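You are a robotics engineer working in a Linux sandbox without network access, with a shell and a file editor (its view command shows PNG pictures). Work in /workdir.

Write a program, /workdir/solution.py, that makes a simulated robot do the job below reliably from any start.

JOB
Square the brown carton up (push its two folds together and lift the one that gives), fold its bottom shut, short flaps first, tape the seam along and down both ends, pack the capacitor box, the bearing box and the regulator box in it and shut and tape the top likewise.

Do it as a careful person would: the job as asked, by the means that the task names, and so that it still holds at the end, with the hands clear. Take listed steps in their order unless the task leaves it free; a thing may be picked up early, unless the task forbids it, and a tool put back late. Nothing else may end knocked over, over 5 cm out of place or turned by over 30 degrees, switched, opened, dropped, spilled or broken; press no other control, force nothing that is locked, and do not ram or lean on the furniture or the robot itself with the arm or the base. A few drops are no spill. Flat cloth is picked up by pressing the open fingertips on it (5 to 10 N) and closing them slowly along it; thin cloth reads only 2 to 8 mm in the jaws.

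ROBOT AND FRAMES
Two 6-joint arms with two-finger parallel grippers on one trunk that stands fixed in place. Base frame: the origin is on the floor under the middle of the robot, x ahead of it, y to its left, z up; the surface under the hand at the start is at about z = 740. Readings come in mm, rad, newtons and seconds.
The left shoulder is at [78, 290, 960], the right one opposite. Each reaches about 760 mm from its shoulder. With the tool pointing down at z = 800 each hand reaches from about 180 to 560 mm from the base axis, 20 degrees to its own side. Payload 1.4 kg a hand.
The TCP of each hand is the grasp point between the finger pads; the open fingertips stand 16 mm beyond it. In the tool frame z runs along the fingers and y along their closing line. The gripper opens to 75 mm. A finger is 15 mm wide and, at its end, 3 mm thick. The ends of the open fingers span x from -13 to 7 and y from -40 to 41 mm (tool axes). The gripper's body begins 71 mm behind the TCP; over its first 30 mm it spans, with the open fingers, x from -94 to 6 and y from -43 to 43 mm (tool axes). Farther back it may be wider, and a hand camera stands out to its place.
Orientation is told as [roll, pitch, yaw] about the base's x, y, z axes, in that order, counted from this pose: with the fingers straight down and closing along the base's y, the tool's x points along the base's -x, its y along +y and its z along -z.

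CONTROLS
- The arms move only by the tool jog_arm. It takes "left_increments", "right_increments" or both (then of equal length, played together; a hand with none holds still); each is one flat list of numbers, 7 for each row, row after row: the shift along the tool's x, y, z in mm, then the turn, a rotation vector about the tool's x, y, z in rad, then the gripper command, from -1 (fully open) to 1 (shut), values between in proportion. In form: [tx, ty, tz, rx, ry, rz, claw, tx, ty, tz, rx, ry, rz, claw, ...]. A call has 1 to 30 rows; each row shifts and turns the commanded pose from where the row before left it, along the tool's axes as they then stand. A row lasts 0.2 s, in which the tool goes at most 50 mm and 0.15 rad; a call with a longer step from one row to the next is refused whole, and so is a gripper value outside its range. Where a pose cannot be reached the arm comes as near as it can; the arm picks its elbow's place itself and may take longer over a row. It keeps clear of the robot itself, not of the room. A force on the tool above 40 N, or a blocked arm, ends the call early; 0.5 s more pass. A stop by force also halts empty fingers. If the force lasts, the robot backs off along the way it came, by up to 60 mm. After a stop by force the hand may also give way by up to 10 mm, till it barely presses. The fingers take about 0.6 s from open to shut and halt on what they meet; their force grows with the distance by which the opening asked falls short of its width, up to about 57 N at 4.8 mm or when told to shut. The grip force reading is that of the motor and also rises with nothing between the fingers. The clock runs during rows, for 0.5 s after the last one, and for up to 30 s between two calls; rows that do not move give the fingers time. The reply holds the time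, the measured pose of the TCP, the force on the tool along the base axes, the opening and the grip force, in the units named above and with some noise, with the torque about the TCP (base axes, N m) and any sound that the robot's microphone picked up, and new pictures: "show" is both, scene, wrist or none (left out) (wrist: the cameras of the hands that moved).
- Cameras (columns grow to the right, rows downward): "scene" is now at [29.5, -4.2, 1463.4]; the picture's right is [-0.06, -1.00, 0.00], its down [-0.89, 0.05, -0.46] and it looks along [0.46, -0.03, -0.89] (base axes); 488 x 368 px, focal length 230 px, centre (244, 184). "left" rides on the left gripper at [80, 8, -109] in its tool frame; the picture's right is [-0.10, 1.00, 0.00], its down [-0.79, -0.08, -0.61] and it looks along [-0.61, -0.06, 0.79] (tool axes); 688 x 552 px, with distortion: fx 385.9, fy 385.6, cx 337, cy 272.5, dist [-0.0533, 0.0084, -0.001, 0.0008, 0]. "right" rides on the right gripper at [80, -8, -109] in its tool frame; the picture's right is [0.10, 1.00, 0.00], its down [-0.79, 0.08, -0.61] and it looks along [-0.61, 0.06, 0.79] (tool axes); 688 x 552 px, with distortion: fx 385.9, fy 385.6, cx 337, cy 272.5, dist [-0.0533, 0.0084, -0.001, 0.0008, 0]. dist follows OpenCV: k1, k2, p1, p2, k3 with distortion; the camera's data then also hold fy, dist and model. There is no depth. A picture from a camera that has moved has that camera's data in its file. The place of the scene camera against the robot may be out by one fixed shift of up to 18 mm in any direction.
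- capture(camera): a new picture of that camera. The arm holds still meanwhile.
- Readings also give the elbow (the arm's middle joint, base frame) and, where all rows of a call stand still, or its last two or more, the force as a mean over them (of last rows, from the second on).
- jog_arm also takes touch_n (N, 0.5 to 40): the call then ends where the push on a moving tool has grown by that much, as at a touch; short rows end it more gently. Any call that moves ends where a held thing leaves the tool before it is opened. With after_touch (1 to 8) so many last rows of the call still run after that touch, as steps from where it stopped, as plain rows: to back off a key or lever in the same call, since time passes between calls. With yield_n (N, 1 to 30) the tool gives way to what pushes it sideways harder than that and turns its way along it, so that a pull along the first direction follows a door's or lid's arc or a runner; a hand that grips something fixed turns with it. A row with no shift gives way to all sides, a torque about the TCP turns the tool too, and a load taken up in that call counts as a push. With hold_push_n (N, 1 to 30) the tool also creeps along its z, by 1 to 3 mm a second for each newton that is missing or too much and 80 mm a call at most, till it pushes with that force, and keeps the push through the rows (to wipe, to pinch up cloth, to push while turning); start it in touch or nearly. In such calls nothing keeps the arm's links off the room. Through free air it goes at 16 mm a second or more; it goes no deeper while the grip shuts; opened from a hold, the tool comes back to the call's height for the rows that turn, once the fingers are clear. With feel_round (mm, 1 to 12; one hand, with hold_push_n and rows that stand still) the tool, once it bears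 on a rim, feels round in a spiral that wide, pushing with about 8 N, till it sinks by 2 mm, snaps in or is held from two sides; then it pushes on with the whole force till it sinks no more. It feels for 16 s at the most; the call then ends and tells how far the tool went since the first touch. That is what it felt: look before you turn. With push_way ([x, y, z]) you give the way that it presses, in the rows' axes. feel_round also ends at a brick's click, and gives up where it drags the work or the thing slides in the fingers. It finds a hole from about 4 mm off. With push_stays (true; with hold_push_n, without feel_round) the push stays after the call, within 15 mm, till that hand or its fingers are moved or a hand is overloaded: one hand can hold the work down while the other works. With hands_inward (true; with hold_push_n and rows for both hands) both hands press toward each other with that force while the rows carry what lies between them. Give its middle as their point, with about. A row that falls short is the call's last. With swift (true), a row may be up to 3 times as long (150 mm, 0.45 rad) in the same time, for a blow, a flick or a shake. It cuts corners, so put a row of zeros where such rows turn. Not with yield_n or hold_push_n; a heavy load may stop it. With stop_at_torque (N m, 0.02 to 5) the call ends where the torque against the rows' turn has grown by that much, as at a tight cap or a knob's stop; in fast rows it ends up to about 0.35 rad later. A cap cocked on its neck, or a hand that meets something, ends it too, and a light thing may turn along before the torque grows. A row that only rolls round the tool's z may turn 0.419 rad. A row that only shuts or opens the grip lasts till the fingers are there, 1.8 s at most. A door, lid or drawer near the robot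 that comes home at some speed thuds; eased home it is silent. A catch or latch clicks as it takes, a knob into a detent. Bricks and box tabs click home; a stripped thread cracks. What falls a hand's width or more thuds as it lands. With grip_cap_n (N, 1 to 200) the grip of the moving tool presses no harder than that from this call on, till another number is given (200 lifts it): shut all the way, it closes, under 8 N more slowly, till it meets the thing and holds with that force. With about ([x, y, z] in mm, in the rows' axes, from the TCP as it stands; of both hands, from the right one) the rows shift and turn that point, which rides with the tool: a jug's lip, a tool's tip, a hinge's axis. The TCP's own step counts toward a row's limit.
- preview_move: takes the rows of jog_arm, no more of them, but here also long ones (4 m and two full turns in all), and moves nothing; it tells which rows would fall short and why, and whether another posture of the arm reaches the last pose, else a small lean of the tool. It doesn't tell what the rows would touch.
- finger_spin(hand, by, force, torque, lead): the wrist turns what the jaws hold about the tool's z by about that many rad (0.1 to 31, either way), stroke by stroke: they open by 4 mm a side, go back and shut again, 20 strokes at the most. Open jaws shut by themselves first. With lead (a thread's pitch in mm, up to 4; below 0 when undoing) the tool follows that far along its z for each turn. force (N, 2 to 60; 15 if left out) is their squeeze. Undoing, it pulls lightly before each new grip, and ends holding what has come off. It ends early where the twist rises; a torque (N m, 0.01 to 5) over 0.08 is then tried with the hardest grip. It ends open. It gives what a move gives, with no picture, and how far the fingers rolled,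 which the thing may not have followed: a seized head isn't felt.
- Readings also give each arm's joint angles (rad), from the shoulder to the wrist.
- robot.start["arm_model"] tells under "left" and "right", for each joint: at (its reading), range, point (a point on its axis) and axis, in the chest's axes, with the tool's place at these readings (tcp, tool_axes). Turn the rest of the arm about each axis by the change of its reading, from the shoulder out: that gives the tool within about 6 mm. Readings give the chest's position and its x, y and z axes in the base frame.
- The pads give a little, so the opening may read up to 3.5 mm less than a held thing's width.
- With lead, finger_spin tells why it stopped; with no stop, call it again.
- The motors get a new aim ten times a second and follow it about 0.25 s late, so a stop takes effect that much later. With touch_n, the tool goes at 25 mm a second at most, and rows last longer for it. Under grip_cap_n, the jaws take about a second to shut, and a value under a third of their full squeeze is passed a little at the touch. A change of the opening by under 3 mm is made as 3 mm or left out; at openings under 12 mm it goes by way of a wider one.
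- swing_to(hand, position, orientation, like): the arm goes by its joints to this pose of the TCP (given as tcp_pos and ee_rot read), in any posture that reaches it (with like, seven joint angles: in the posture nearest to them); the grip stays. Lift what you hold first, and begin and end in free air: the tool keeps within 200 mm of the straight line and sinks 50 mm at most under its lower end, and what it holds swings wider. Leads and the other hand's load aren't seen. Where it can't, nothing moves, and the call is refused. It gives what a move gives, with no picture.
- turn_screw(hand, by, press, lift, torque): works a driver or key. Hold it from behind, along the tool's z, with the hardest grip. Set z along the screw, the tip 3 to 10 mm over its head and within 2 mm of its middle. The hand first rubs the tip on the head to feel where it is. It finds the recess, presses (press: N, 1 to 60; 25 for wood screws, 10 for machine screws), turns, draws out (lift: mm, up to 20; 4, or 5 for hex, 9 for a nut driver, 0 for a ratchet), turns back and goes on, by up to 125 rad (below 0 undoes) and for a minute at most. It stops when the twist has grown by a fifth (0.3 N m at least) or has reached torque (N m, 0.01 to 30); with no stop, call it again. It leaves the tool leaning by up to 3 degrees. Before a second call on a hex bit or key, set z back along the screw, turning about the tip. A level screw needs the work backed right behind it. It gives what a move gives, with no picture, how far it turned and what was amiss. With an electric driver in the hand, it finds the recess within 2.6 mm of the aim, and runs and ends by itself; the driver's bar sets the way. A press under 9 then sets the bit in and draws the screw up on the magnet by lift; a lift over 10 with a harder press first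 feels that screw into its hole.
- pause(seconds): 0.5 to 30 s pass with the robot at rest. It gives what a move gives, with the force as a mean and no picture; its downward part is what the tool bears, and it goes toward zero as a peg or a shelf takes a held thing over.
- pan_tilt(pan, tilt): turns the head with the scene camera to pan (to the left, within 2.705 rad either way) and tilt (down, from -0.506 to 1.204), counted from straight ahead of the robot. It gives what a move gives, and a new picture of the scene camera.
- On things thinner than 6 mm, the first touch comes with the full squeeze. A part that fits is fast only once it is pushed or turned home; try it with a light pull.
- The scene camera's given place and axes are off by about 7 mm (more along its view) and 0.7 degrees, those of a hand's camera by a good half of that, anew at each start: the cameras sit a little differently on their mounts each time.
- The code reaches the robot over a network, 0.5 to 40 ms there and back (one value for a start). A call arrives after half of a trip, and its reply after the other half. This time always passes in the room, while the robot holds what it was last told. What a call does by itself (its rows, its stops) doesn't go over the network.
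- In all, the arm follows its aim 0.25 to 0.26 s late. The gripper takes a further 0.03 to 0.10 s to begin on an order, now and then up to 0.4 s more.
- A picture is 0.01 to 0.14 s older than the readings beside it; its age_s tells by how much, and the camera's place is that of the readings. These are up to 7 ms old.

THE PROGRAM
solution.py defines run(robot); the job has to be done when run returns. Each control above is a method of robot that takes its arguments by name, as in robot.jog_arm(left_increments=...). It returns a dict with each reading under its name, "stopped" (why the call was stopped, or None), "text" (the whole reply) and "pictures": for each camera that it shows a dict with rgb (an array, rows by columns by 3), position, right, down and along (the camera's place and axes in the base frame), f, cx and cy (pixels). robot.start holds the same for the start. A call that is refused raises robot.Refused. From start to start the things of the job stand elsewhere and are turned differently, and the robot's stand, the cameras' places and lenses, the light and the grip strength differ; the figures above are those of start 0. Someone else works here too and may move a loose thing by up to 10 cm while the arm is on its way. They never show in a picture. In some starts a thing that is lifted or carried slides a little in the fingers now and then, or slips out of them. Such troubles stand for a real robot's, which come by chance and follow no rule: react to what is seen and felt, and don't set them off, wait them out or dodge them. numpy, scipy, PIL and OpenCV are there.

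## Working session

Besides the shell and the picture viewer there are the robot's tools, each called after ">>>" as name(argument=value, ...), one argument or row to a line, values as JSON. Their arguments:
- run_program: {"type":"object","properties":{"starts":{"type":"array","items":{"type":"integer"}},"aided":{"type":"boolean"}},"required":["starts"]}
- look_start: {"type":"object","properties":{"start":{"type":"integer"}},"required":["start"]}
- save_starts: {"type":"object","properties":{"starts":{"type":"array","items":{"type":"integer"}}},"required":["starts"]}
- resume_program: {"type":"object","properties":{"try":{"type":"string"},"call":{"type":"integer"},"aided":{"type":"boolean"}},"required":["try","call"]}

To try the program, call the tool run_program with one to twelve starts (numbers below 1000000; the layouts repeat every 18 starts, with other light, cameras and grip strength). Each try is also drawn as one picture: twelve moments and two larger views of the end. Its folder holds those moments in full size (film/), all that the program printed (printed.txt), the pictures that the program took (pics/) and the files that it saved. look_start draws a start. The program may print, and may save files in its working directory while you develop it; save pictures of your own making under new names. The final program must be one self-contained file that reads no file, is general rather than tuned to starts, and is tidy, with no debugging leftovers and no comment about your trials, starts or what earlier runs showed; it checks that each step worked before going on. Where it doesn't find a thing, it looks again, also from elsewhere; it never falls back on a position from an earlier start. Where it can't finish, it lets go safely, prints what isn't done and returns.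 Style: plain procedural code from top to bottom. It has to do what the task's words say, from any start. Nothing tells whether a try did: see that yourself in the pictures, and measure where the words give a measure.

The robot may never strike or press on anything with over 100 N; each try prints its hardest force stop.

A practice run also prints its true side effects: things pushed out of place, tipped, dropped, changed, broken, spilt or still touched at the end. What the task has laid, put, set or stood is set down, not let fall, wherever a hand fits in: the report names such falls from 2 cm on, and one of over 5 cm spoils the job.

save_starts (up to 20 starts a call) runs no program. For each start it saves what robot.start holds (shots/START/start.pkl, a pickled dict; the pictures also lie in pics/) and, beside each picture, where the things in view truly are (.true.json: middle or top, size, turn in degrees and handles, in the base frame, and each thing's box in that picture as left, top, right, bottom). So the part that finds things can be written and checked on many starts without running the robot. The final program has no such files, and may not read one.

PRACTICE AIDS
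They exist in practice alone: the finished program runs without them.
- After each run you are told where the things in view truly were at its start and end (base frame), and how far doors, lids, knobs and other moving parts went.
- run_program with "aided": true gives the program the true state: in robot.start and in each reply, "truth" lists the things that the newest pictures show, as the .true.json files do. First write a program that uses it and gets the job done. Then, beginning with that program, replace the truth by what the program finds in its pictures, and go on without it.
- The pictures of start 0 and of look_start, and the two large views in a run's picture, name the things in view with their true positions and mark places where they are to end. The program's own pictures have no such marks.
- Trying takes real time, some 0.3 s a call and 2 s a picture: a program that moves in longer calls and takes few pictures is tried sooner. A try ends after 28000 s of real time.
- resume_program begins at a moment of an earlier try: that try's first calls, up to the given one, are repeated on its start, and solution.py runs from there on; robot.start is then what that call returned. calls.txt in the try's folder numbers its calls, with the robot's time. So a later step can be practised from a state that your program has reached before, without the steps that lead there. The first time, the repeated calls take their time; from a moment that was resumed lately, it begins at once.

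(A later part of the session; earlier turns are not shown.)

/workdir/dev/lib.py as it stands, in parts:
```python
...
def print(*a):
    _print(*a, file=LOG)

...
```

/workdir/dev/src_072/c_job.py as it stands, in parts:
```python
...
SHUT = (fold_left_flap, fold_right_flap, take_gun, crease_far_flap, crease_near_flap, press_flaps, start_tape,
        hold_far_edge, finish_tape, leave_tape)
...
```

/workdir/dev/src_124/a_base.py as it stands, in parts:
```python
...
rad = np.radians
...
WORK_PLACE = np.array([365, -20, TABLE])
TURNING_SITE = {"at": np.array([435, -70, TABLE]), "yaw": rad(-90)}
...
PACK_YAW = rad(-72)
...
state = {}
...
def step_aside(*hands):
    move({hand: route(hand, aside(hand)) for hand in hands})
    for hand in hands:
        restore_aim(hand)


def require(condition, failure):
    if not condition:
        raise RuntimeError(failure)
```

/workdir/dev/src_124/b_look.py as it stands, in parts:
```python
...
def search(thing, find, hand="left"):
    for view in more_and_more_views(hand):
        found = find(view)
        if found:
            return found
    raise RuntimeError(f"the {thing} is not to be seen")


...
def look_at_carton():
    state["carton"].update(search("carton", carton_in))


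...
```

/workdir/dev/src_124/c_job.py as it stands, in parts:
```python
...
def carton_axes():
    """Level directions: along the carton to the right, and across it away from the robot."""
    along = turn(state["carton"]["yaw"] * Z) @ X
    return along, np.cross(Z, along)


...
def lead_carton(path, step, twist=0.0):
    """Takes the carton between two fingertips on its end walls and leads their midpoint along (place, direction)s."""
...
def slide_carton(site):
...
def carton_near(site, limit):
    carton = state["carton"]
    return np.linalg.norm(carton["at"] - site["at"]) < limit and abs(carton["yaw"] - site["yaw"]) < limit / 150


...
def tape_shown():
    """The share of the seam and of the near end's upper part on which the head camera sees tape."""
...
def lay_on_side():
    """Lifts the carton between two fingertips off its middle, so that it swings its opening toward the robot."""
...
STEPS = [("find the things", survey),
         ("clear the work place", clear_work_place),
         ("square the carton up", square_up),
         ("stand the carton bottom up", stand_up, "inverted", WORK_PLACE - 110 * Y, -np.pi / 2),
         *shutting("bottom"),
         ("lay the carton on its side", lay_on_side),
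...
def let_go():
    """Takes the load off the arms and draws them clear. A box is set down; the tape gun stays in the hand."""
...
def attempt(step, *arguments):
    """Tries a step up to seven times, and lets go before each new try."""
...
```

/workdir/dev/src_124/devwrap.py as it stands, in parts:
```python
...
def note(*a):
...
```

```bash
cd /workdir; sed -n 448,854p src/c_job.py; sed -n 866,947p src/c_job.py
```

```text
# ---------------------------------------------------------------- the tape gun

def gun_grasp(place, yaw):
    return place + turn(yaw * Z) @ GUN_GRASP[0], turn(yaw * Z) @ GUN_GRASP[1]


def gun_near(place, yaw):
    return np.linalg.norm((state["gun"][0] - place)[:2]) < 32 and abs(wrapped(heading(state["gun"][1]) - yaw)) < rad(13)


def handle_of(G):
    """Where the resting gun is taken, in its own frame: farther back where the roll stands high before the fingers."""
    return GUN_HANDLE - 25 * X * (G[2, 0] > 0.05)


def lead_gun(path):
    """Takes the resting gun by its handle at the first pose, leads it through the others and lets go."""
    move({"right": route("right", above("right", path[0], 130)) + [above("right", path[0], 75)]}, opening=62)
    offset = gun_offset()
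    path = [shifted(pose, offset + max(TABLE + 10 - pose[0][2], 0) * Z) for pose in path]
    move({"right": [shifted(path[0], 40 * Z), path[0]]}, step=20)
    note("at handle", (pose_of("right")[0] - path[0][0]).round(), np.degrees(turn_between(path[0][1], pose_of("right")[1])).round())
    take_hold("right", "tape gun's handle", 36, leeway=19)
    move({"right": [loaded("right", pose, 3 * Z) for pose in path] + path[-1:]}, step=20, spin=0.1)
    grip("right", 70)
    back = shifted(path[-1], -40 * path[-1][1][:, 2])
    move({"right": [above("right", back, height) for height in (10, 60)]})
    step_aside("right")


def clear_of_roll(pose):
    (place, G), spheres = state["gun"], hand_spheres("right", pose, 30)
    x, y, z = ((spheres[:, :3] - place) @ G - GUN_HUB).T
    room = np.hypot(np.maximum(np.hypot(x, y) - 55, 0), np.maximum(abs(z) - GUN_HALF, 0)) - spheres[:, 3]
    return all(room > 0.11 * np.linalg.norm(spheres[:, :3] - pose[0], axis=1))


def shift_gun(goal, goal_yaw):
    """Slides the gun to a place and turns it toward a direction as far as the wrist allows, or draws it nearer."""
    place, G = state["gun"]
    shift, hub, choices = (goal - place) * (1, 1, 0), place + G @ GUN_HUB, []
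    for lean, way, share in itertools.product((0, -10, 10, -20, 20), (1, -1), np.linspace(0, 1, 9)):
        path = []
        for t in np.linspace(0, 1, 6):
            swing = turn(t * share * wrapped(goal_yaw - heading(G)) * Z)
            handle = place + t * (shift + 12 * unit(shift)) + swing @ G @ handle_of(G)
            out = outward("right", handle)
            pointing = blend(-Z, unit(out), lean + np.interp(np.linalg.norm(out), (460, 680), (0, 50)))
            path.append((handle + 15 * pointing, axes(pointing, way * swing @ G @ X * (1, 1, 0))))
        if clear_of_roll(path[0]) and all(reachable("right", pose, 0.04) for pose in path):
            choices.append((share - abs(lean) / 25, path))
    if choices:
        lead_gun(max(choices, key=lambda choice: choice[0])[1])
    else:
        way = ((340, -480, 0) - hub) * (1, 1, 0)
        draw_nearer("right", hub + (hub[2] - TABLE) * Z, way * min(90 / np.linalg.norm(way), 1), 10)


def roll_gun_over():
    """Rolls the gun about its handle, away from the carton: from its face onto its edge, or off its edge."""
    place, G = state["gun"]
    axis, path = unit(G @ X * (1, 1, 0)), []
    start = axes(blend(-Z, axis, 15 + 25 * max(-G[2, 0], 0)), -axis)
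    for angle in rad(np.linspace(0, 72 if G[2, 2] < -0.5 else 54, 7)):
        origin, rolled = resting_gun(turn(angle * axis) @ G, (*(place + 20 * angle * axis)[:2], 0))
        R = turn(angle * axis) @ start
        path.append((origin + rolled @ handle_of(G) + 10 * R[:, 2], R))
    lead_gun(path)


def bring_gun(site):
    """Gets the gun to lie right side up at a site."""
    for _ in range(10):
        locate_gun()
        face_up = state["gun"][1][2, 2] > 0.5
        goal = site if face_up else GUN_ROLLING_SITE
        if not gun_near(*goal):
            shift_gun(*goal)
        elif face_up:
            return
        else:
            roll_gun_over()
    raise RuntimeError("the tape gun does not come to its place")


def carrying_gun(pose, force=0 * Z):
    """The aim that holds the gun at the hand's pose and presses its roller with a force."""
    G = pose[1] @ state["gun in hand"][1].T
    origin = pose[0] - G @ state["gun in hand"][0]
    moment = np.cross(G @ (ROLLER - GUN_BALANCE), force) / 1000
    return loaded("right", pose, GUN_WEIGHT * Z + force, origin + G @ GUN_BALANCE, moment)


def gun_aim(roller, along, lean, force=0 * Z):
    """The aim for the gun upright on its roller, with its handle leaning against the carton's direction."""
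    down = blend(-Z, along, lean)
    G = axes(np.cross(down, blend(along, Z, lean)), down)
    tip, R = state["gun in hand"]
    return carrying_gun((roller + G @ (tip - ROLLER), G @ R), force)


def gun_waiting(height=45):
    return gun_aim(vec(450, -485, TABLE + height), turn(rad(-70) * Z) @ X, 0)


def gun_spheres(pose):
    spheres = np.array([(*GUN_HUB + 30 * blend(X, Y, angle), 30) for angle in range(0, 360, 45)]
                       + [(x, y, z, 13) for x, y in ((141, -50), (125, -24)) for z in (-17, 17)])
    return np.c_[pose[0] + (spheres[:, :3] - state["gun in hand"][0]) @ GUN_GRASP[1] @ pose[1].T, spheres[:, 3]]


def gun_rising(pose):
    """Aims that turn the gun from lying to upright, no higher than it takes to clear table and carton."""
    carton, aims = state["carton"], []
    bulk = LENGTH + 10, WIDTH + 10, rim_height() - TABLE + FLAP * np.cos(rad(min(carton["flaps"].values())))
    start, end = (solve_arm("right", aim)[0] for aim in (carrying_gun(shifted(pose, 50 * Z)), gun_waiting()))
    for q in np.linspace(start, end, 11)[1:-1]:
        aim = arm_chain("right", q)[-1]
        for lift in range(0, 260, 10):
            spheres = gun_spheres(shifted(aim, (lift - 40) * Z))
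            lowest = (spheres[:, 2] - spheres[:, 3]).min()
            room = min(lowest - TABLE + 5, clearance(spheres, carton["at"], carton["yaw"], bulk))
            if room > 30 or not reachable("right", shifted(aim, (lift + 10) * Z), -0.1):
                break
        aims.append(shifted(aim, lift * Z))
    return [carrying_gun(shifted(pose, 50 * Z))] + aims + [gun_waiting()]


def take_gun():
    if "right" in state["holding"]:
        return
    bring_gun(GUN_REST)
    pose = gun_grasp(state["gun"][0], heading(state["gun"][1]))
    move({"right": route("right", shifted(pose, 100 * Z)) + [shifted(pose, 70 * Z)]}, opening=60)
    pose = shifted(pose, gun_offset())
    move({"right": [shifted(pose, 55 * Z), pose]}, step=20)
    settle("right", pose)
    take_hold("right", "tape gun's handle", 23)
    state["gun in hand"] = GUN_GRASP
    note("gun held")
    move({"right": [carrying_gun(shifted(pose, 10 * Z))] + gun_rising(pose)}, step=30)


def rest_gun():
    if "right" in state["holding"]:
        pose = gun_grasp(*GUN_REST)
        state["gun in hand"] = state["gun in hand"][0], GUN_GRASP[1]
        move({"right": gun_rising(pose)[::-1]}, step=30)
        move({"right": [carrying_gun(shifted(pose, 20 * Z)), pose]}, step=12)
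        grip("right", 60)
        del state["gun in hand"]
        move({"right": [shifted(pose, 100 * Z)]})
        step_aside("right")
    bring_gun(GUN_REST)


def return_gun():
    bring_gun(state["gun home"])


# ---------------------------------------------------------------- taping

def seam_top():
    return state["carton"]["at"] + (rim_height() + BOARD / 2 - TABLE) * Z


def roller_at():
    """Where the readings put the roller: along the seam, across it and above it."""
    (tip, R), (grasp, Q) = pose_of("right"), state["gun in hand"]
    return turn(-state["carton"]["yaw"] * Z) @ (tip + R @ Q.T @ (ROLLER - grasp) - seam_top())


def roll(*stations):
    """Runs the roller through stations: place along the seam, height over it, lean, and the push both ways.

    The roller is steered back onto the last station in those directions in which it does not bear on the carton.
    """
    along, (place, height, _, push, press) = carton_axes()[0], stations[-1]
    goal, free = vec(place, 0, height), vec(0, 0.5, not press) if push or press else np.ones(3)
    frame, heard = turn(state["carton"]["yaw"] * Z), ""
    for way in (stations, stations[-1:], stations[-1:]):
        aims = [gun_aim(seam_top() + frame @ (state["steering"] + (place, 0, height)), along, lean,
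                        push * along - press * Z) for place, height, lean, push, press in way]
        heard += move({"right": aims}, step=10)
        error = free * (goal - roller_at())
        state["steering"] = np.clip(state["steering"] + 0.7 * error, -35, 35)
        note("roll", np.round(stations[-1]), state["steering"].round(), heard)
        if abs(error).max() < 5:
            break
    return heard


def long_flap_shape(side, angle):
    along, across = carton_axes()
    board = prism(itertools.product((-LENGTH / 2, LENGTH / 2), (-BOARD / 2, BOARD / 2)), 0, FLAP)
    return "card", long_hinge(side) + board @ vec(along, across, blend(Z, -side * across, angle))


def shade_around(view, middle, reach):
    """The dark share of a level square."""
    square = vec(*itertools.product(np.linspace(-reach, reach, 15), repeat=2)) @ carton_axes()
    note("shade", np.sum(sample(view, likeness(view, "shade"), middle + square)) / len(square))
    return np.sum(sample(view, likeness(view, "shade"), middle + square)) / len(square)


def seam_offset():
    """Where the left camera sees the seam. Gaping long flaps stand out against the dark gap between the short ones."""
    view = look("left")
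    angle = CREASED if shade_around(view, seam_top(), 60) > 0.04 else 90.0
    state["carton"]["flaps"].update(near=angle, far=angle)
    gap = seam_top() + vec(*itertools.product((FLAP - LENGTH / 2, LENGTH / 2 - FLAP), (-70, 70))) @ carton_axes()
    shape = known_carton() + [("shade", gap), long_flap_shape(1, angle), long_flap_shape(-1, angle)]
    return offset_in(view, "left", "carton", shape, 40)


def press_flaps():
    """Comes down astride both long flaps with the open left hand and holds them shut."""
    carton, (along, across) = state["carton"], carton_axes()
    spot = seam_top() - 40 * along
    R = above("left", (spot, axes(along - Z, -along)), 90)[1]
    move({"left": route("left", (spot - 90 * along + 105 * Z, R)) + [(spot - 35 * along + 95 * Z, R)]}, opening=75)
    confirm_carton()
    shift, twist = seam_offset()
    spot += shift - shift @ along * along + state["seam correction"] * across
    R = turn(turn_between(np.eye(3), twist) @ along * along) @ R
    move({"left": [(spot + 84 * Z, R)]}, step=20)
    settle("left", (spot + 84 * Z, R))

    # The jaws close as the flaps go down, so that the fingertips need not slide on them.
    for height, force, opening in ((44, 1, 75), (38, 2.5, 62), (30, 4, 52), (18, 7, 45), (0, 18, 42)):
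        move({"left": [loaded("left", (spot + height * Z, R), force * (0.1 * along - Z))]}, step=12, opening=opening)
    note("pressed", turn(-carton["yaw"] * Z) @ (pose_of("left")[0] - spot))
    spot -= carton["at"]
    carton.update(carton_in(look("scene"), flaps=SHUT) or {})

    # It is dark under a flap that a finger has missed, and the next try keeps more to that side.
    view, tip = look("left"), pose_of("left")[0]
    middle = tip + R @ TIP - 25 * along
    near, far = (int(shade_around(view, middle + 35 * side * across, 20) > 0.08) for side in (-1, 1))
    state["seam correction"] = 7 * (far - near)
    off = abs(vec(across, Z) @ (tip - carton["at"] - spot)).max()
    require(near + far == 0 and off < 15, "the long flaps did not shut")


def sight_gun():
    """Measures how the gun sits in the fingers."""
    view, (tip, R) = look("scene"), pose_of("right")
    G = R @ state["gun in hand"][1].T
    seated, slid = ((grasp, *displacement(view, gun_shape(view, tip - G @ grasp, G), tip))
                    for grasp in (GUN_GRASP[0], GUN_GRASP[0] - 70 * X))
    grasp, shift, twist, share = slid if slid[3] > seated[3] + 0.04 else seated
    G = twist @ G
    state["gun in hand"] = grasp - G.T @ shift, G.T @ R
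    note("sighted", share)
    require(share > 0.18 and not gun_has_slid(), "the tape gun does not sit in the hand as it was taken")


def gun_has_slid():
    return "gun in hand" in state and (GUN_GRASP[0] - state["gun in hand"][0]) @ X > 40


def sight_roller():
    """Measures where the roller is on the half-taped seam, and moves the carton's place to match."""
    view, carton, (tip, R), (grasp, Q) = look("scene"), state["carton"], pose_of("right"), state["gun in hand"]
    top = seam_top()[2]
    strip = prism(itertools.product((-60, LENGTH / 2 + BOARD), (-24, 24)), top, top)

    def shape(numbers):
        x, y, yaw = numbers[:3]
        G = turn(numbers[5:]) @ R @ Q.T
        return (carton_shape(carton, (x, y, yaw, carton["skew"])) + [("tape", strip @ turn(yaw * Z).T + (x, y, 0))]
                + gun_shape(view, vec(*numbers[3:5], top + 12) - G @ ROLLER, G))

    guess = vec(*carton["at"][:2], carton["yaw"], *(tip + R @ Q.T @ (ROLLER - grasp))[:2], 0, 0, 0)
    numbers = fit(view, shape, guess, (7, 7, 0.04, 7, 7, 0.06, 0.06, 0.06), 0.0005)[0]
    seen = vec(*numbers[3:5] - numbers[:2], 0) @ turn(numbers[2] * Z)
    note("sighted", "roller", seen[:2].round(), roller_at()[:2].round())
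    carton["at"] = carton["at"] + np.clip(roller_at() - seen, -20, 20)[:2] @ carton_axes()


def feel_far_wall():
    """Corrects the carton's place by the roller that bears on its far end wall."""
    error = roller_at()[0] - 121
    require(abs(error) < 30, "the far end wall was missed")
    state["carton"]["at"] = state["carton"]["at"] + error * carton_axes()[0]


def start_tape():
    """Sticks the tape low on the far end wall and rolls it up and onto the seam."""
    (along, _), top = carton_axes(), seam_top()
    move({"right": [gun_waiting(top[2] - TABLE), gun_aim(top + 160 * along + 5 * Z, along, -8)]})
    sight_gun()
    state["steering"] = np.zeros(3)
    roll((155, -58, -10, 0, 0))
    first = roll((135, -58, -10, 0, 0), (120, -58, -10, -3.5, 0))
    feel_far_wall()
    first += roll((121, -58, -10, -6, 0), (121, -50, -10, -6, 0), (121, -40, -10, -6, 0))
    feel_far_wall()
    heard = roll((121, -30, -9, -6, 0), (121, -20, -7, -6, 0), (121, -18, -6, -2, 0))

    # The roller climbs in small steps till it slips in over the corner, and then dabs its way over the flaps' ends.
    for height in range(-12, 31, 6):
        heard += roll((117 - height / 3, height, -4, -1.8, 0))
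        if roller_at()[0] < 100:
            break
    require(roller_at()[0] < 100, "a long flap stands up")
    require("rip" in first + heard, "the tape did not take")
    level = roller_at()[2]
    for place in (99, 86):
        heard += roll((place, level + 2, -3, 0, 0), (place, level - 3, -3, 0, 6))
    level = roller_at()[2]
    heard += roll((70, level, -1, -1, 7))
    require(roller_at()[0] < 95, "the roller caught on the carton's edge")
    heard += roll((50, level, 0, -1, 8), (35, level, 0, -1, 10))
    state["carton"]["flaps"].update(SHUT)
    return heard


def hold_down(place, offset):
    """Sets the shut left fingers on the carton, at a place along the seam and an offset beyond it."""
    along, across = carton_axes()
    hold = (seam_top() + place * along + offset * across,
            axes(blend(blend(along, -across, 47), -Z, 25), -Z) @ turn(rad(-70) * Z))
    now = pose_of("left")
    move({"left": [now, shifted(now, 30 * Z - 20 * along)]})
    move({"left": route("left", shifted(hold, 25 * Z))}, opening=0)
    move({"left": [hold, loaded("left", hold, -13 * Z)]}, step=15)


def finish_tape():
    """Rolls on along the seam, leans the blade clear, feels for the near edge and rolls down the wall."""
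    level, heard = roller_at()[2] + 3, ""
    for place, lean, pull in ((0, 4, -1), (-30, 9, -1), (-52, 14, -0.5), (-58, 28, 0), (-63, 41, 0), (-68, 54, 0)):
        heard += roll((place, level, lean, pull, 7))
    sight_roller()

    # The gun veers away from the robot at the wall. After a run that left a gap, the allowance for that is varied.
    state["carton"]["at"] = state["carton"]["at"] - (5, 13, -3)[state["faulty runs"] % 3] * carton_axes()[1]
    start, _, level = roller_at()
    for place in np.arange(start - 8, -170, -8):
        heard += roll((place, level, 54, 0, 7))
        if roller_at()[2] < level - 11:
            break
    wall = roller_at()[0] + 3
    require(-175 < wall < -95, "the near end wall was missed")
    heard += roll((wall - 2, level - 16, 57, 0, 0), (wall - 2, level - 29, 60, 0, 0))
    hold_down(-40, 12)
    for depth, push in ((29, 3), (31, 7), (44, 7)):
        heard += roll((roller_at()[0] + 2, level - depth, 60, push, 0))
    roll((roller_at()[0] + 2, level - 58, 60, 7, 0))
    return heard


def cut_tape():
    """Tips the blade against the wall."""
    wall, _, height = roller_at()
    cut = any("snap" in roll((wall, height - (60 - lean) / 3, lean, 4, 0)) for lean in (44, 36, 28, 20, 12))
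    roll((wall - 35, -45, 25, 0, 0), (wall - 35, 50, 25, 0, 0))
    return cut


def tape_shown():
    """The share of the seam and of the near end's upper part on which the head camera sees tape."""
    view, (along, across), top = look("scene"), carton_axes(), seam_top()
    line = vec(*[top + place * along for place in range(-100, 101, 20)],
               *[top - (LENGTH / 2 + BOARD) * along - depth * Z for depth in (15, 30)])
    tape, card = (sample(view, view["hsv"][..., 1], line - offset * across) for offset in (0, 50))
    note("tape", (100 * (tape - card)).round())
    return np.mean(tape - card > 0.1)


def withdraw_gun():
    (along, _), top = carton_axes(), seam_top()
    if roller_at()[1] > -100:
        over = gun_aim(top + max(roller_at()[0], 0) * along + 60 * Z, along, 10)
        move({"right": [over, gun_waiting(top[2] + 60 - TABLE)]})
    move({"right": [gun_waiting()]})
    restore_aim("right")


def tape_seam():
    """Holds the long flaps shut and runs the tape up the far end, along the seam and down the near end."""
    look_at_carton()
    if not carton_near(TAPE_SITE, 25):
        step_aside("left")
        rest_gun()
        slide_carton(TAPE_SITE)
    if gun_has_slid():
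        rest_gun()
    take_gun()
    press_flaps()
    heard = start_tape()
    hold_down(-65, 55)
    heard += finish_tape()
    cut = cut_tape()
    withdraw_gun()
    now = pose_of("left")
    move({"left": [now, shifted(now, 50 * Z - 30 * carton_axes()[0])]})
    step_aside("left")
    look_at_carton()
    taped = tape_shown() == 1 and cut and "snap" not in heard
    state["faulty runs"] = 0 if taped else state["faulty runs"] + 1
    require(taped, "the tape does not run from end to end")


# ---------------------------------------------------------------- turning over and packing


def in_carton(aside, height, lengthwise=4):
    """The left hand in the open carton, with its fingers closing across it and its wrist leaning off the flaps."""
    along, across = carton_axes()
    tip = state["carton"]["at"] + lengthwise * along + aside * across + (2 * BOARD + height) * Z
    return leaned_into_reach("left", (tip, axes((lengthwise + 8) * along + max(aside, 0) * across - 180 * Z, -along)))


def enter_carton(level):
    over = in_carton(0, level + 200)
    move({"left": route("left", above("left", shifted(over, -175 * carton_axes()[0]), 5), over)})
    confirm_carton()
    move({"left": [in_carton(0, level + 165)]})
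    state["carton"]["at"] = state["carton"]["at"] + carton_offset("left", 250 * Z)[0] * (1, 1, 0)
    move({"left": [in_carton(0, level + 130), in_carton(0, level + 90)]}, step=20)


def leave_carton():
    move({"left": [in_carton(0, height) for height in (75, 130, 215)]}, step=25)
    step_aside("left")


def lower_hand(aside, level, lengthwise):
    """Lowers the left fingertips to a level over the carton's floor, and tells whether they got there."""
    start = in_carton(aside, level + 48, lengthwise)
    move({"left": [shifted(state["aim"]["left"], (start[0] - state["aim"]["left"][0]) * Z), start]}, step=20)
    settle("left", start)
    move({"left": [shifted(state["aim"]["left"], -50 * Z)]}, step=9)
    note("down", pose_of("left")[0] - in_carton(aside, level, lengthwise)[0])
    return pose_of("left")[0][2] < start[0][2] - 32


def push_to_wall(side, beside, lengthwise):
    """Goes down beside a box and opens the fingers, so that it slides up to its wall. They come up again open."""
    require(any(lower_hand(beside + shift, 6, lengthwise) for shift in (-5, -12, 2, -19, 9)),
            "the fingers find no way down between the boxes")
    for opening, aside in ((20, -8), (38, 0), (56, 3)):
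        move({"left": [in_carton(side * aside, 8, lengthwise)]}, step=4, opening=opening)
    note("spread")
    move({"left": [in_carton(0, 70)]}, step=20, opening=50)


def make_room(width):
    """Pushes the packed boxes to their walls till so wide a strip of the floor is free. Returns its middle."""
    enter_carton(15)
    for name in 2 * state["packed"][::-1] + [None]:
        move({"left": [in_carton(0, 70)]}, step=20, opening=0)
        outlines, edges = sight_packed(state["packed"]), {-1: WIDTH / 2}
        edges.update({PACKING_SIDE[box]: min(PACKING_SIDE[box] * corners[:, 1]) for box, corners in outlines.items()})
        note("room", np.round(list(edges.values())), np.round([corners[:, 0].mean() for corners in outlines.values()]))
        if sum(edges.values()) > width or not name:
            break

        # The fingers widen to one side, so they bear on the box's middle when their tips are off it.
        side, lengthwise = PACKING_SIDE[name], np.clip(outlines[name][:, 0].mean() - 15, -8, 12)
        push_to_wall(side, side * (edges[side] - min(14, sum(edges.values()) / 2)), lengthwise)
    leave_carton()
    return state["carton"]["at"] + (edges[1] - edges[-1]) / 2 * carton_axes()[1]


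def pack_box(name):
    """Sets a box down on the carton's floor: toward the far or the near wall, or between the others."""
    look_at_carton()
    clear_work_place(10)
    carton, side = state["carton"], PACKING_SIDE[name]
    place = make_room(100 if side else 64) if state["packed"] else carton["at"] + 15 * side * carton_axes()[1]
    look_at_carton()
    take_box(name)
    level = state["box in hand"][2][2]
    enter_carton(level)
    aside = np.clip((place - carton["at"]) @ carton_axes()[1], -20, 20)
    require(any(lower_hand(aside + shift, level, 6) for shift in (0, 6, -6, 12, -12)),
            f"the {name} finds no room in the carton")
    release_box(18 if side else 9)
    move({"left": [shifted(state["aim"]["left"], 40 * Z), in_carton(0, 90)]}, step=15)
    sight_packed([name])
    state["packed"].append(name)
    leave_carton()


# ---------------------------------------------------------------- the job
```

```bash
cd /workdir; python3 - <<E
import glob,re,collections
C=collections.Counter(); N=collections.Counter()
for f in glob.glob('runs/*/log.txt'):
    n=int(f.split('/')[1].split('_')[0])
    if n<95: continue
    step=None
    for l in open(f):
        m=re.search(r'== (.*?) t=',l)
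        if m: step=m[1]; N[step]+=1
        m=re.search(r'!! ([a-zA-Z \'(]*)',l)
        if m: C[(step,m[1].strip())]+=1
for k,v in sorted(C.items(),key=lambda kv:str(kv[0])): print(v,'/',N[k[0]],k)
E
grep -h "== stand the carton upright" runs/12[46]*/log.txt | cut -c1-160
```

```text
2 / 70 ('clear the work place', 'a move fell short')
2 / 70 ('clear the work place', 'the bearing box is not between the fingers')
4 / 70 ('clear the work place', 'the bearing box was moved')
2 / 70 ('clear the work place', 'the capacitor box is not between the fingers')
1 / 70 ('clear the work place', 'the regulator box is not between the fingers')
1 / 70 ('clear the work place', 'the regulator box was moved')
1 / 70 ('clear the work place', 'what was held slipped out of the fingers')
18 / 8 ('drops', "the tape gun's handle was missed")
1 / 8 ('drops', 'a move fell short')
1 / 8 ('drops', 'a move was stopped (stopped in row')
14 / 8 ('drops', 'the right hand cannot reach')
1 / 8 ('drops', 'the tape gun was moved')
4 / 61 ('fold the near long flap of the top', 'a move fell short')
8 / 71 ('fold the short flaps of the bottom', 'a short flap does not stay folded')
1 / 68 ('lay the tape gun down after the bottom', 'what was held slipped out of the fingers')
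2 / 60 ('lay the tape gun down after the top', 'what was held slipped out of the fingers')
1 / 67 ('pack the bearing box', 'the bearing box was missed')
1 / 67 ('pack the bearing box', 'the fingers find no room in the carton')
8 / 67 ('pack the bearing box', 'what was held slipped out of the fingers')
3 / 67 ('pack the capacitor box', 'the capacitor box is not between the fingers')
2 / 67 ('pack the capacitor box', 'the capacitor box was missed')
1 / 67 ('pack the capacitor box', 'the carton was moved')
1 / 67 ('pack the capacitor box', 'what was held slipped out of the fingers')
3 / 66 ('pack the regulator box', 'the regulator box finds no room in the carton')
1 / 66 ('pack the regulator box', 'the regulator box was moved')
3 / 66 ('pack the regulator box', 'what was held slipped out of the fingers')
1 / 57 ('put the tape gun back', 'a move was stopped (stopped in row')
2 / 70 ('take the tape gun for the bottom', 'the tape gun does not come to its place')
3 / 70 ('take the tape gun for the bottom', 'what was held slipped out of the fingers')
4 / 60 ('take the tape gun for the top', 'what was held slipped out of the fingers')
1 / 74 ('tape the bottom', "the tape gun's handle was missed")
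5 / 74 ('tape the bottom', 'a move fell short')
1 / 74 ('tape the bottom', 'the carton was moved')
9 / 74 ('tape the bottom', 'the long flaps did not shut')
10 / 74 ('tape the bottom', 'the right hand cannot reach')
4 / 74 ('tape the bottom', 'the tape does not run from end to end')
2 / 74 ('tape the bottom', 'the tape gun does not sit in the hand as it was taken')
2 / 74 ('tape the bottom', 'the tape gun is not seen in the hand')
6 / 74 ('tape the bottom', 'what was held slipped out of the fingers')
1 / 62 ('tape the top', 'the carton was moved')
4 / 62 ('tape the top', 'the long flaps did not shut')
4 / 62 ('tape the top', 'the tape does not run from end to end')
1 / 62 ('tape the top', 'the tape gun does not sit in the hand as it was taken')
2 / 62 ('tape the top', 'what was held slipped out of the fingers')
  302 == stand the carton upright t=452 real=467 | w=87  [448. -70. 818.] yaw -87
  350 == stand the carton upright t=538 real=556 | w=87  [440. -64. 818.] yaw -88
  292 == stand the carton upright t=440 real=455 | w=87  [443. -82. 818.] yaw -85
  454 == stand the carton upright t=730 real=666 | w=87  [451. -81. 818.] yaw -87
  289 == stand the carton upright t=438 real=467 | w=87  [446. -71. 818.] yaw -86
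  336 == stand the carton upright t=516 real=529 | w=87  [445. -66. 818.] yaw -86
  339 == stand the carton upright t=503 real=500 | w=87  [444. -81. 818.] yaw -88
  262 == stand the carton upright t=404 real=423 | w=88  [445. -72. 818.] yaw -88
  298 == stand the carton upright t=465 real=455 | w=87  [449. -69. 818.] yaw -87
  289 == stand the carton upright t=436 real=449 | w=87  [447. -67. 818.] yaw -87
  258 == stand the carton upright t=400 real=414 | w=87  [447. -80. 818.] yaw -83
  254 == stand the carton upright t=397 real=408 | w=87  [441. -68. 818.] yaw -84
  259 == stand the carton upright t=409 real=565 | w=87  [443. -78. 818.] yaw -88
  325 == stand the carton upright t=479 real=692 | w=88  [448. -77. 818.] yaw -82
```

```bash
cd /workdir; ./sub src/c_job.py <<'E' || (cd src; ls)
    look_at_carton()
    lead_carton([(carton["at"] + reach * carton_axes()[1] + height * Z, carton["yaw"])
                 for reach, height in ((-40, 111), (-40, 190), (-5, 190), (0, 125))], 10, rad(14))
    note("turned")
    look_at_carton()
    require(tape_shown() < 0.5, "the carton did not turn over")
===>
    look_at_carton()
    if tape_shown() > 0.5:
        lead_carton([(carton["at"] + reach * carton_axes()[1] + height * Z, carton["yaw"])
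                     for reach, height in ((-40, 111), (-40, 190), (-5, 190), (0, 125))], 10, rad(14))
        note("turned")
        look_at_carton()
        require(tape_shown() < 0.5, "the carton did not turn over")
=====
def stand_up(stance, goal, yaw):
    """Pinches the upper near flap of the lying carton and stands the carton on its far side."""
    look_at_carton()
    carton, (along, across) = state["carton"], carton_axes()
    if carton["stance"] == stance:
        return
===>
def tip_carton(stance, goal, yaw):
    """Pinches the upper near flap of the lying carton and stands the carton on its far side."""
    carton, (along, across) = state["carton"], carton_axes()
=====
    step_aside("right")
    look_at_carton()
    if np.linalg.norm(carton["at"] - goal) > 55:
===>
    step_aside("right")


def stand_up(stance, goal, yaw):
    carton = state["carton"]
    if carton["stance"] == "lying":
        look_at_carton()
        if carton["floor"] and not carton_near(TURNING_SITE, 35):
            slide_carton(TURNING_SITE)
        tip_carton(stance, goal, yaw)
    look_at_carton()
    if np.linalg.norm(carton["at"] - goal) > 55:
E
grep -n "def tip_carton" src/c_job.py; sed -n 150,196p src/devwrap.py; grep -h "== lay the carton\|== stand the carton upr" runs/124_start{136,139,141,142}/log.txt | cut -c1-60
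```

```text
a_base.py
b_look.py
c_job.py
d_run.py
devwrap.py
dry.py
fl
ft.py
mk
mkfinal
rel
rl
sub
tr
util.py
vt.py
        if brief:
            more = [c[:2].round()]
        if a and a[0] in ("roll", "sighted"):
            B = np.array([C[:, 0], np.cross(Z, C[:, 0]), Z]); top = c + 52 * Z; g = true_gun()
            p, R = pose_of("right"); G = R @ state["gun in hand"][1].T
            more += ["roller", (B @ (p + G @ (ROLLER - state["gun in hand"][0]) - top)).round(), "lean %.0f" % np.degrees(np.arctan2(G[:, 0] @ B[0], -G[2, 0]))]
            if g:
                more += ["true", (B @ (g[0] + g[1] @ ROLLER - top)).round()]
    if a and a[0] == "held" and T:
        more = [(T[a[1]]["centre"] - DEV["was"]).round()]
    if a and a[0] == "gun held" and T:
        g = true_gun(); more = [(g[1].T @ (pose_of("right")[0] - g[0]) - GUN_GRASP[0]).round()]
    log(" ", DEV["n"], *[round(x, 2) if isinstance(x, float) else x for x in a], *more)


def run(robot):
    begin(robot)
    take_truth(robot.start)
    first = 0
    if RESUME:
        found = []
        for folder, call in RESUME:
            with open(f"/workdir/runs/{folder}/states.pkl", "rb") as f:
                while True:
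                    n, kind, s, d, extra = pickle.load(f)
                    if n > call:
                        found.append(best)
                        break
                    if kind == "step":
                        base, name = s, extra
                    best = (abs(s["reading"]["time"] - robot.start["time"]), dict(base, **s), d, name)
        _, s, d, extra = min(found, key=lambda x: x[0])
        state.update(s); DEV.update(d, dry=DEV["dry"])
        first = [st[0] for st in STEPS].index(extra)
    t0 = time.time()
    try:
        for i in range(first, min(len(STEPS), first + COUNT) + 1):
            name = STEPS[i][0] if i < len(STEPS) else "end"
            DEV["step"] = name
            if not DEV["dry"]:
                dump("step", name)
            note("==", name, "t=%.0f real=%.0f" % (state["reading"]["time"], time.time() - t0))
            if i < min(len(STEPS), first + COUNT):
                attempt(*STEPS[i][1:])
    except Exception:
        log(" < ".join(f"{f.name}:{f.lineno}" for f in traceback.extract_tb(sys.exc_info()[2])[:0:-1]), repr(sys.exc_info()[1]))
        note("failed")
  281 == lay the carton on its side t=424 real=453 | w=87 bl
  289 == stand the carton upright t=438 real=467 | w=87  [44
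  254 == lay the carton on its side t=389 real=410 | w=88 bl
  262 == stand the carton upright t=404 real=423 | w=88  [44
  281 == lay the carton on its side t=421 real=436 | w=87 bl
  289 == stand the carton upright t=436 real=449 | w=87  [44
  250 == lay the carton on its side t=385 real=400 | w=87 bl
  258 == stand the carton upright t=400 real=414 | w=87  [44bash: ./sub: No such file or directory
```

```bash
cd /workdir/src; ./sub c_job.py <<'E'
    look_at_carton()
    lead_carton([(carton["at"] + reach * carton_axes()[1] + height * Z, carton["yaw"])
                 for reach, height in ((-40, 111), (-40, 190), (-5, 190), (0, 125))], 10, rad(14))
    note("turned")
    look_at_carton()
    require(tape_shown() < 0.5, "the carton did not turn over")
===>
    look_at_carton()
    if tape_shown() > 0.5:
        lead_carton([(carton["at"] + reach * carton_axes()[1] + height * Z, carton["yaw"])
                     for reach, height in ((-40, 111), (-40, 190), (-5, 190), (0, 125))], 10, rad(14))
        note("turned")
        look_at_carton()
        require(tape_shown() < 0.5, "the carton did not turn over")
=====
def stand_up(stance, goal, yaw):
    """Pinches the upper near flap of the lying carton and stands the carton on its far side."""
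    look_at_carton()
    carton, (along, across) = state["carton"], carton_axes()
    if carton["stance"] == stance:
        return
===>
def tip_carton(stance, goal, yaw):
    """Pinches the upper near flap of the lying carton and stands the carton on its far side."""
    carton, (along, across) = state["carton"], carton_axes()
=====
    step_aside("right")
    look_at_carton()
    if np.linalg.norm(carton["at"] - goal) > 55:
===>
    step_aside("right")


def stand_up(stance, goal, yaw):
    carton = state["carton"]
    if carton["stance"] == "lying":
        look_at_carton()
        if carton["floor"] and not carton_near(TURNING_SITE, 35):
            slide_carton(TURNING_SITE)
        tip_carton(stance, goal, yaw)
    look_at_carton()
    if np.linalg.norm(carton["at"] - goal) > 55:
E
cat > ../dev/turned.py <<'E'
def upset():
    k=int(state['reading']['time']*10)%4
    # repeat the turn-over step as after an interrupted try, then leave the carton askew
    state['carton'].update(stance='inverted',floor=False,flaps=dict(SHUT))
    lay_on_side()
    dx,dy,dyaw=((10,-15,34),(20,40,-30),(-40,-60,25),(40,70,12))[k]
    note('upset',k)
    try: slide_carton({'at':TURNING_SITE['at']+(dx,dy,0),'yaw':rad(-90+dyaw)})
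    except RuntimeError as e: note('upset trouble',e); let_go()
    note('upset done')
    attempt(stand_up,"upright", WORK_PLACE, PACK_YAW)
i=[s[0] for s in STEPS].index('stand the carton upright')
STEPS[i]=(STEPS[i][0],upset)
E
EXTRA=../dev/turned.py NODRY=1 ./mk 1 124.136 289 124.139 262 124.141 289 124.142 258
```

```text
(no output)
```

>>> resume_program(
  try="124_start136",
  call=289,
  aided=true,
)

```text
start 136: the program ran to its end; ended at 488 s after 27 calls; force stops 0; side effects: none; picture: runs/128_start136/film.png
truly, at the start (base frame, mm): brown carton middle [290.0, -125.0, 742.0], turned -90.0 degrees; capacitor box middle [424.0, 26.0, 758.0], turned -12.0 degrees; brown carton inside top [245.0, -125.0, 818.0], turned -90.0 degrees; bearing box middle [283.0, 155.0, 754.0], turned -90.0 degrees; regulator box middle [427.0, 170.0, 762.0], turned -36.0 degrees; brown carton front top flap middle [379.0, -125.0, 742.0], turned to 0.0 degrees (shut 90.0, open 0.0); brown carton left top flap middle [375.0, -90.0, 748.0], turned to 0.0 degrees (shut 90.0, open 0.0); brown carton left wall middle [290.0, -90.0, 748.0], turned to 2.0 degrees (shut 90.0, open 0.0); brown carton back top flap middle [379.0, -275.0, 751.0], turned to 0.0 degrees (shut 90.0, open 0.0); brown carton back wall middle [290.0, -275.0, 751.0], turned to 178.0 degrees (shut 90.0, open 0.0); brown carton front bottom flap middle [201.0, -125.0, 742.0], turned to 0.0 degrees (shut 90.0, open 0.0); brown carton left bottom flap middle [205.0, -90.0, 748.0], turned to 0.0 degrees (shut 90.0, open 0.0); brown carton back bottom flap middle [201.0, -275.0, 751.0], turned to 0.0 degrees (shut 90.0, open 0.0); carton leaflet middle [669.0, -200.0, 873.0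], turned -90.0 degrees; red tape gun middle [304.0, -566.0, 769.0], turned 10.0 degrees
truly, at the end (base frame, mm): brown carton middle [435.0, -6.0, 792.0], turned -82.0 degrees; capacitor box middle [380.0, 323.0, 758.0], turned -4.0 degrees; brown carton inside top [359.0, -16.0, 748.0], turned -82.0 degrees; bearing box middle [275.0, 395.0, 754.0], turned -5.0 degrees; regulator box middle [280.0, 285.0, 762.0], turned -4.0 degrees; red tape gun middle [374.0, -545.0, 769.0], turned 34.0 degrees; brown carton left top flap middle [344.0, 91.0, 877.0], turned to 1.1 degrees (shut 90.0, open 0.0); brown carton left wall middle [344.0, 91.0, 792.0], turned to 87.4 degrees (shut 90.0, open 0.0); brown carton left bottom flap middle [351.0, 54.0, 746.0], turned to 90.0 degrees (shut 90.0, open 0.0); brown carton front top flap middle [434.0, -6.0, 881.0], turned to 0.8 degrees (shut 90.0, open 0.0)
truly, parts that move: brown carton front top flap turns from 90 (shut) to 0 (open) degrees: 0 at the start, -4.3 to 7.9 on the way, 0.8 at the end; brown carton left top flap turns from 90 (shut) to 0 (open) degrees: 0 at the start, 0 to 4.2 on the way, 1.1 at the end; brown carton left wall turns from 90 (shut) to 0 (open) degrees: 2 at the start, 2 to 135 on the way, 87.4 at the end; brown carton back top flap turns from 90 (shut) to 0 (open) degrees: 0 at the start, -1.3 to 4.4 on the way, 0.7 at the end; brown carton back wall turns from 90 (shut) to 0 (open) degrees: 178 at the start, 45 to 178 on the way, 92.6 at the end; brown carton front bottom flap turns from 90 (shut) to 0 (open) degrees: 0 at the start, -11.4 to 90.3 on the way, 90.2 at the end; brown carton left bottom flap turns from 90 (shut) to 0 (open) degrees: 0 at the start, 0 to 172 on the way, 90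 at the end; brown carton back bottom flap turns from 90 (shut) to 0 (open) degrees: 0 at the start, -4.2 to 90.3 on the way, 90.3 at the end
```

>>> resume_program(
  try="124_start139",
  call=262,
  aided=true,
)

```text
start 139: the program ran to its end; ended at 452 s after 27 calls; force stops 0; side effects: none; picture: runs/129_start139/film.png
truly, at the start (base frame, mm): brown carton middle [468.0, -87.0, 742.0], turned -102.0 degrees; capacitor box middle [257.0, 167.0, 758.0], turned -68.0 degrees; brown carton inside top [425.0, -78.0, 818.0], turned -102.0 degrees; bearing box middle [605.0, 115.0, 754.0], turned -73.0 degrees; regulator box middle [409.0, 190.0, 762.0], turned 120.0 degrees; brown carton left bottom flap middle [392.0, -35.0, 748.0], turned to 0.0 degrees (shut 90.0, open 0.0); brown carton front bottom flap middle [381.0, -69.0, 742.0], turned to 0.0 degrees (shut 90.0, open 0.0); brown carton back bottom flap middle [350.0, -215.0, 751.0], turned to 0.0 degrees (shut 90.0, open 0.0); brown carton left wall middle [475.0, -53.0, 748.0], turned to 2.0 degrees (shut 90.0, open 0.0); brown carton back wall middle [437.0, -234.0, 751.0], turned to 178.0 degrees (shut 90.0, open 0.0); brown carton left top flap middle [559.0, -70.0, 748.0], turned to 0.0 degrees (shut 90.0, open 0.0); brown carton front top flap middle [555.0, -106.0, 742.0], turned to 0.0 degrees (shut 90.0, open 0.0); brown carton back top flap middle [524.0, -252.0, 751.0], turned to 0.0 degrees (shut 90.0, open 0.0)
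truly, at the end (base frame, mm): brown carton middle [438.0, -22.0, 792.0], turned -90.0 degrees; capacitor box middle [282.0, 387.0, 758.0], turned -1.0 degrees; brown carton inside top [362.0, -22.0, 748.0], turned -90.0 degrees; bearing box middle [383.0, 320.0, 754.0], turned -3.0 degrees; regulator box middle [282.0, 280.0, 762.0], turned 178.0 degrees; red tape gun middle [385.0, -542.0, 769.0], turned 31.0 degrees; brown carton left top flap middle [361.0, 87.0, 877.0], turned to 0.0 degrees (shut 90.0, open 0.0); brown carton left wall middle [361.0, 87.0, 792.0], turned to 88.3 degrees (shut 90.0, open 0.0); brown carton right top flap middle [362.0, -136.0, 877.0], turned to -0.0 degrees (shut 90.0, open 0.0); brown carton left bottom flap middle [363.0, 49.0, 747.0], turned to 91.7 degrees (shut 90.0, open 0.0); brown carton back top flap middle [285.0, -27.0, 881.0], turned to 0.7 degrees (shut 90.0, open 0.0); brown carton front top flap middle [438.0, -22.0, 881.0], turned to 0.9 degrees (shut 90.0, open 0.0)
truly, parts that move: brown carton left bottom flap turns from 90 (shut) to 0 (open) degrees: 0 at the start, 0 to 172 on the way, 91.7 at the end; brown carton front bottom flap turns from 90 (shut) to 0 (open) degrees: 0 at the start, -4.9 to 90.5 on the way, 90.4 at the end; brown carton back bottom flap turns from 90 (shut) to 0 (open) degrees: 0 at the start, -5.9 to 90.4 on the way, 90.3 at the end; brown carton left wall turns from 90 (shut) to 0 (open) degrees: 2 at the start, 2 to 134.1 on the way, 88.3 at the end; brown carton back wall turns from 90 (shut) to 0 (open) degrees: 178 at the start, 45.9 to 178 on the way, 91.7 at the end; brown carton left top flap turns from 90 (shut) to 0 (open) degrees: 0 at the start, 0 to 0 on the way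, 0 at the end; brown carton front top flap turns from 90 (shut) to 0 (open) degrees: 0 at the start, -5.1 to 4.5 on the way, 0.9 at the end; brown carton back top flap turns from 90 (shut) to 0 (open) degrees: 0 at the start, 0 to 3.7 on the way, 0.7 at the end
```

>>> resume_program(
  try="124_start142",
  call=258,
  aided=true,
)

```text
start 142: the program ran to its end; ended at 449 s after 27 calls; force stops 0; side effects: none; picture: runs/130_start142/film.png
truly, at the start (base frame, mm): brown carton middle [375.0, -67.0, 742.0], turned -87.0 degrees; capacitor box middle [365.0, 196.0, 758.0], turned -130.0 degrees; brown carton inside top [330.0, -69.0, 818.0], turned -87.0 degrees; bearing box middle [471.0, 190.0, 754.0], turned 100.0 degrees; regulator box middle [423.0, 92.0, 762.0], turned 172.0 degrees; brown carton front bottom flap middle [286.0, -72.0, 742.0], turned to 0.0 degrees (shut 90.0, open 0.0); brown carton left bottom flap middle [288.0, -36.0, 748.0], turned to 0.0 degrees (shut 90.0, open 0.0); brown carton left wall middle [373.0, -32.0, 748.0], turned to 2.0 degrees (shut 90.0, open 0.0); brown carton back bottom flap middle [293.0, -221.0, 751.0], turned to 0.0 degrees (shut 90.0, open 0.0); brown carton back wall middle [382.0, -217.0, 751.0], turned to 178.0 degrees (shut 90.0, open 0.0); brown carton left top flap middle [458.0, -28.0, 748.0], turned to 0.0 degrees (shut 90.0, open 0.0); brown carton front top flap middle [463.0, -63.0, 742.0], turned to 0.0 degrees (shut 90.0, open 0.0); brown carton back top flap middle [471.0, -213.0, 751.0], turned to 0.0 degrees (shut 90.0, open 0.0); red tape gun middle [374.0, -470.0, 769.0], turned 10.0 degrees; carton leaflet middle [748.0, -53.0, 873.0], turned -87.0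 degrees
truly, at the end (base frame, mm): brown carton middle [440.0, -7.0, 792.0], turned -89.0 degrees; capacitor box middle [288.0, 281.0, 758.0], turned 178.0 degrees; bearing box middle [287.0, 397.0, 754.0], turned 177.0 degrees; regulator box middle [389.0, 324.0, 762.0], turned 178.0 degrees; red tape gun middle [374.0, -543.0, 769.0], turned 30.0 degrees; brown carton left top flap middle [360.0, 99.0, 877.0], turned to 1.0 degrees (shut 90.0, open 0.0); brown carton left wall middle [360.0, 100.0, 792.0], turned to 87.4 degrees (shut 90.0, open 0.0); brown carton left bottom flap middle [363.0, 62.0, 746.0], turned to 90.0 degrees (shut 90.0, open 0.0); brown carton back top flap middle [287.0, -17.0, 881.0], turned to 0.5 degrees (shut 90.0, open 0.0); brown carton front top flap middle [439.0, -7.0, 881.0], turned to 1.2 degrees (shut 90.0, open 0.0)
truly, parts that move: brown carton front bottom flap turns from 90 (shut) to 0 (open) degrees: 0 at the start, -9 to 90.3 on the way, 90.2 at the end; brown carton left bottom flap turns from 90 (shut) to 0 (open) degrees: 0 at the start, 0 to 170.1 on the way, 90 at the end; brown carton left wall turns from 90 (shut) to 0 (open) degrees: 2 at the start, 2 to 135 on the way, 87.4 at the end; brown carton back bottom flap turns from 90 (shut) to 0 (open) degrees: 0 at the start, -5.8 to 90.3 on the way, 90.3 at the end; brown carton back wall turns from 90 (shut) to 0 (open) degrees: 178 at the start, 45 to 178 on the way, 92.6 at the end; brown carton left top flap turns from 90 (shut) to 0 (open) degrees: 0 at the start, 0 to 5.2 on the way, 1 at the end; brown carton front top flap turns from 90 (shut) to 0 (open) degrees: 0 at the start, -5.5 to 5.7 on the way, 1.2 at the end; brown carton back top flap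 turns from 90 (shut) to 0 (open) degrees: 0 at the start, -2.1 to 2.1 on the way, 0.5 at the end
```

```bash
cd /workdir; for r in 128 129 130; do cat runs/${r}_*/log.txt | cut -c1-170; done
```

```text
  289 == stand the carton upright t=438 real=0 | w=87  [446. -71. 818.] yaw -86
  v carton 290 [-48.  10.   0.  -2.]
  291 tape [ 1. -1. -1. -1. -1. -1. -0. -0. -1. -0.  1.  9.  5.] [446. -71.]
  291 upset 0 | w=87  [446. -71. 818.] yaw -86
  298 upset done | w=87  [450. -83. 818.] yaw -57
  312 tipped | w=87 tf=7 [361. -20. 792.] yaw -82
  316 == pack the capacitor box t=488 real=34 | w=87  [359. -20. 792.] yaw -82
  262 == stand the carton upright t=404 real=0 | w=88  [445. -72. 818.] yaw -88
  v carton 263 [-50.   2.  -0.  -1.]
  264 tape [ 1. -2. -1. -1. -1. -1. -1. -2. -1.  0.  3. -6.  1.] [445. -72.]
  264 upset 3 | w=88  [445. -72. 818.] yaw -88
  271 upset done | w=88 bl=93 [481.  -2. 818.] yaw -78
  285 tipped | w=88 tf=4 [362. -24. 793.] yaw -90
  289 == pack the capacitor box t=452 real=31 | w=88  [361. -25. 792.] yaw -90
  258 == stand the carton upright t=400 real=0 | w=87  [447. -80. 818.] yaw -83
  v carton 259 [-42.   1.   1.  -3.]
  260 tape [-0. -2. -1. -3. -1. -0.  0. -2. -2.  1.  2.  1. -3.] [447. -80.]
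  260 upset 3 | w=87  [447. -80. 818.] yaw -83
  267 upset done | w=87 bl=90 [473.  -6. 818.] yaw -78
  281 tipped | w=87 tf=6 [364. -12. 794.] yaw -89
  285 == pack the capacitor box t=449 real=35 | w=87  [363. -12. 792.] yaw -89
```

```bash
cd /workdir/src; ./mkfinal; awk 'length>120' ../solution.py
```

```text
 1778 10936 83031 ../solution.py
```

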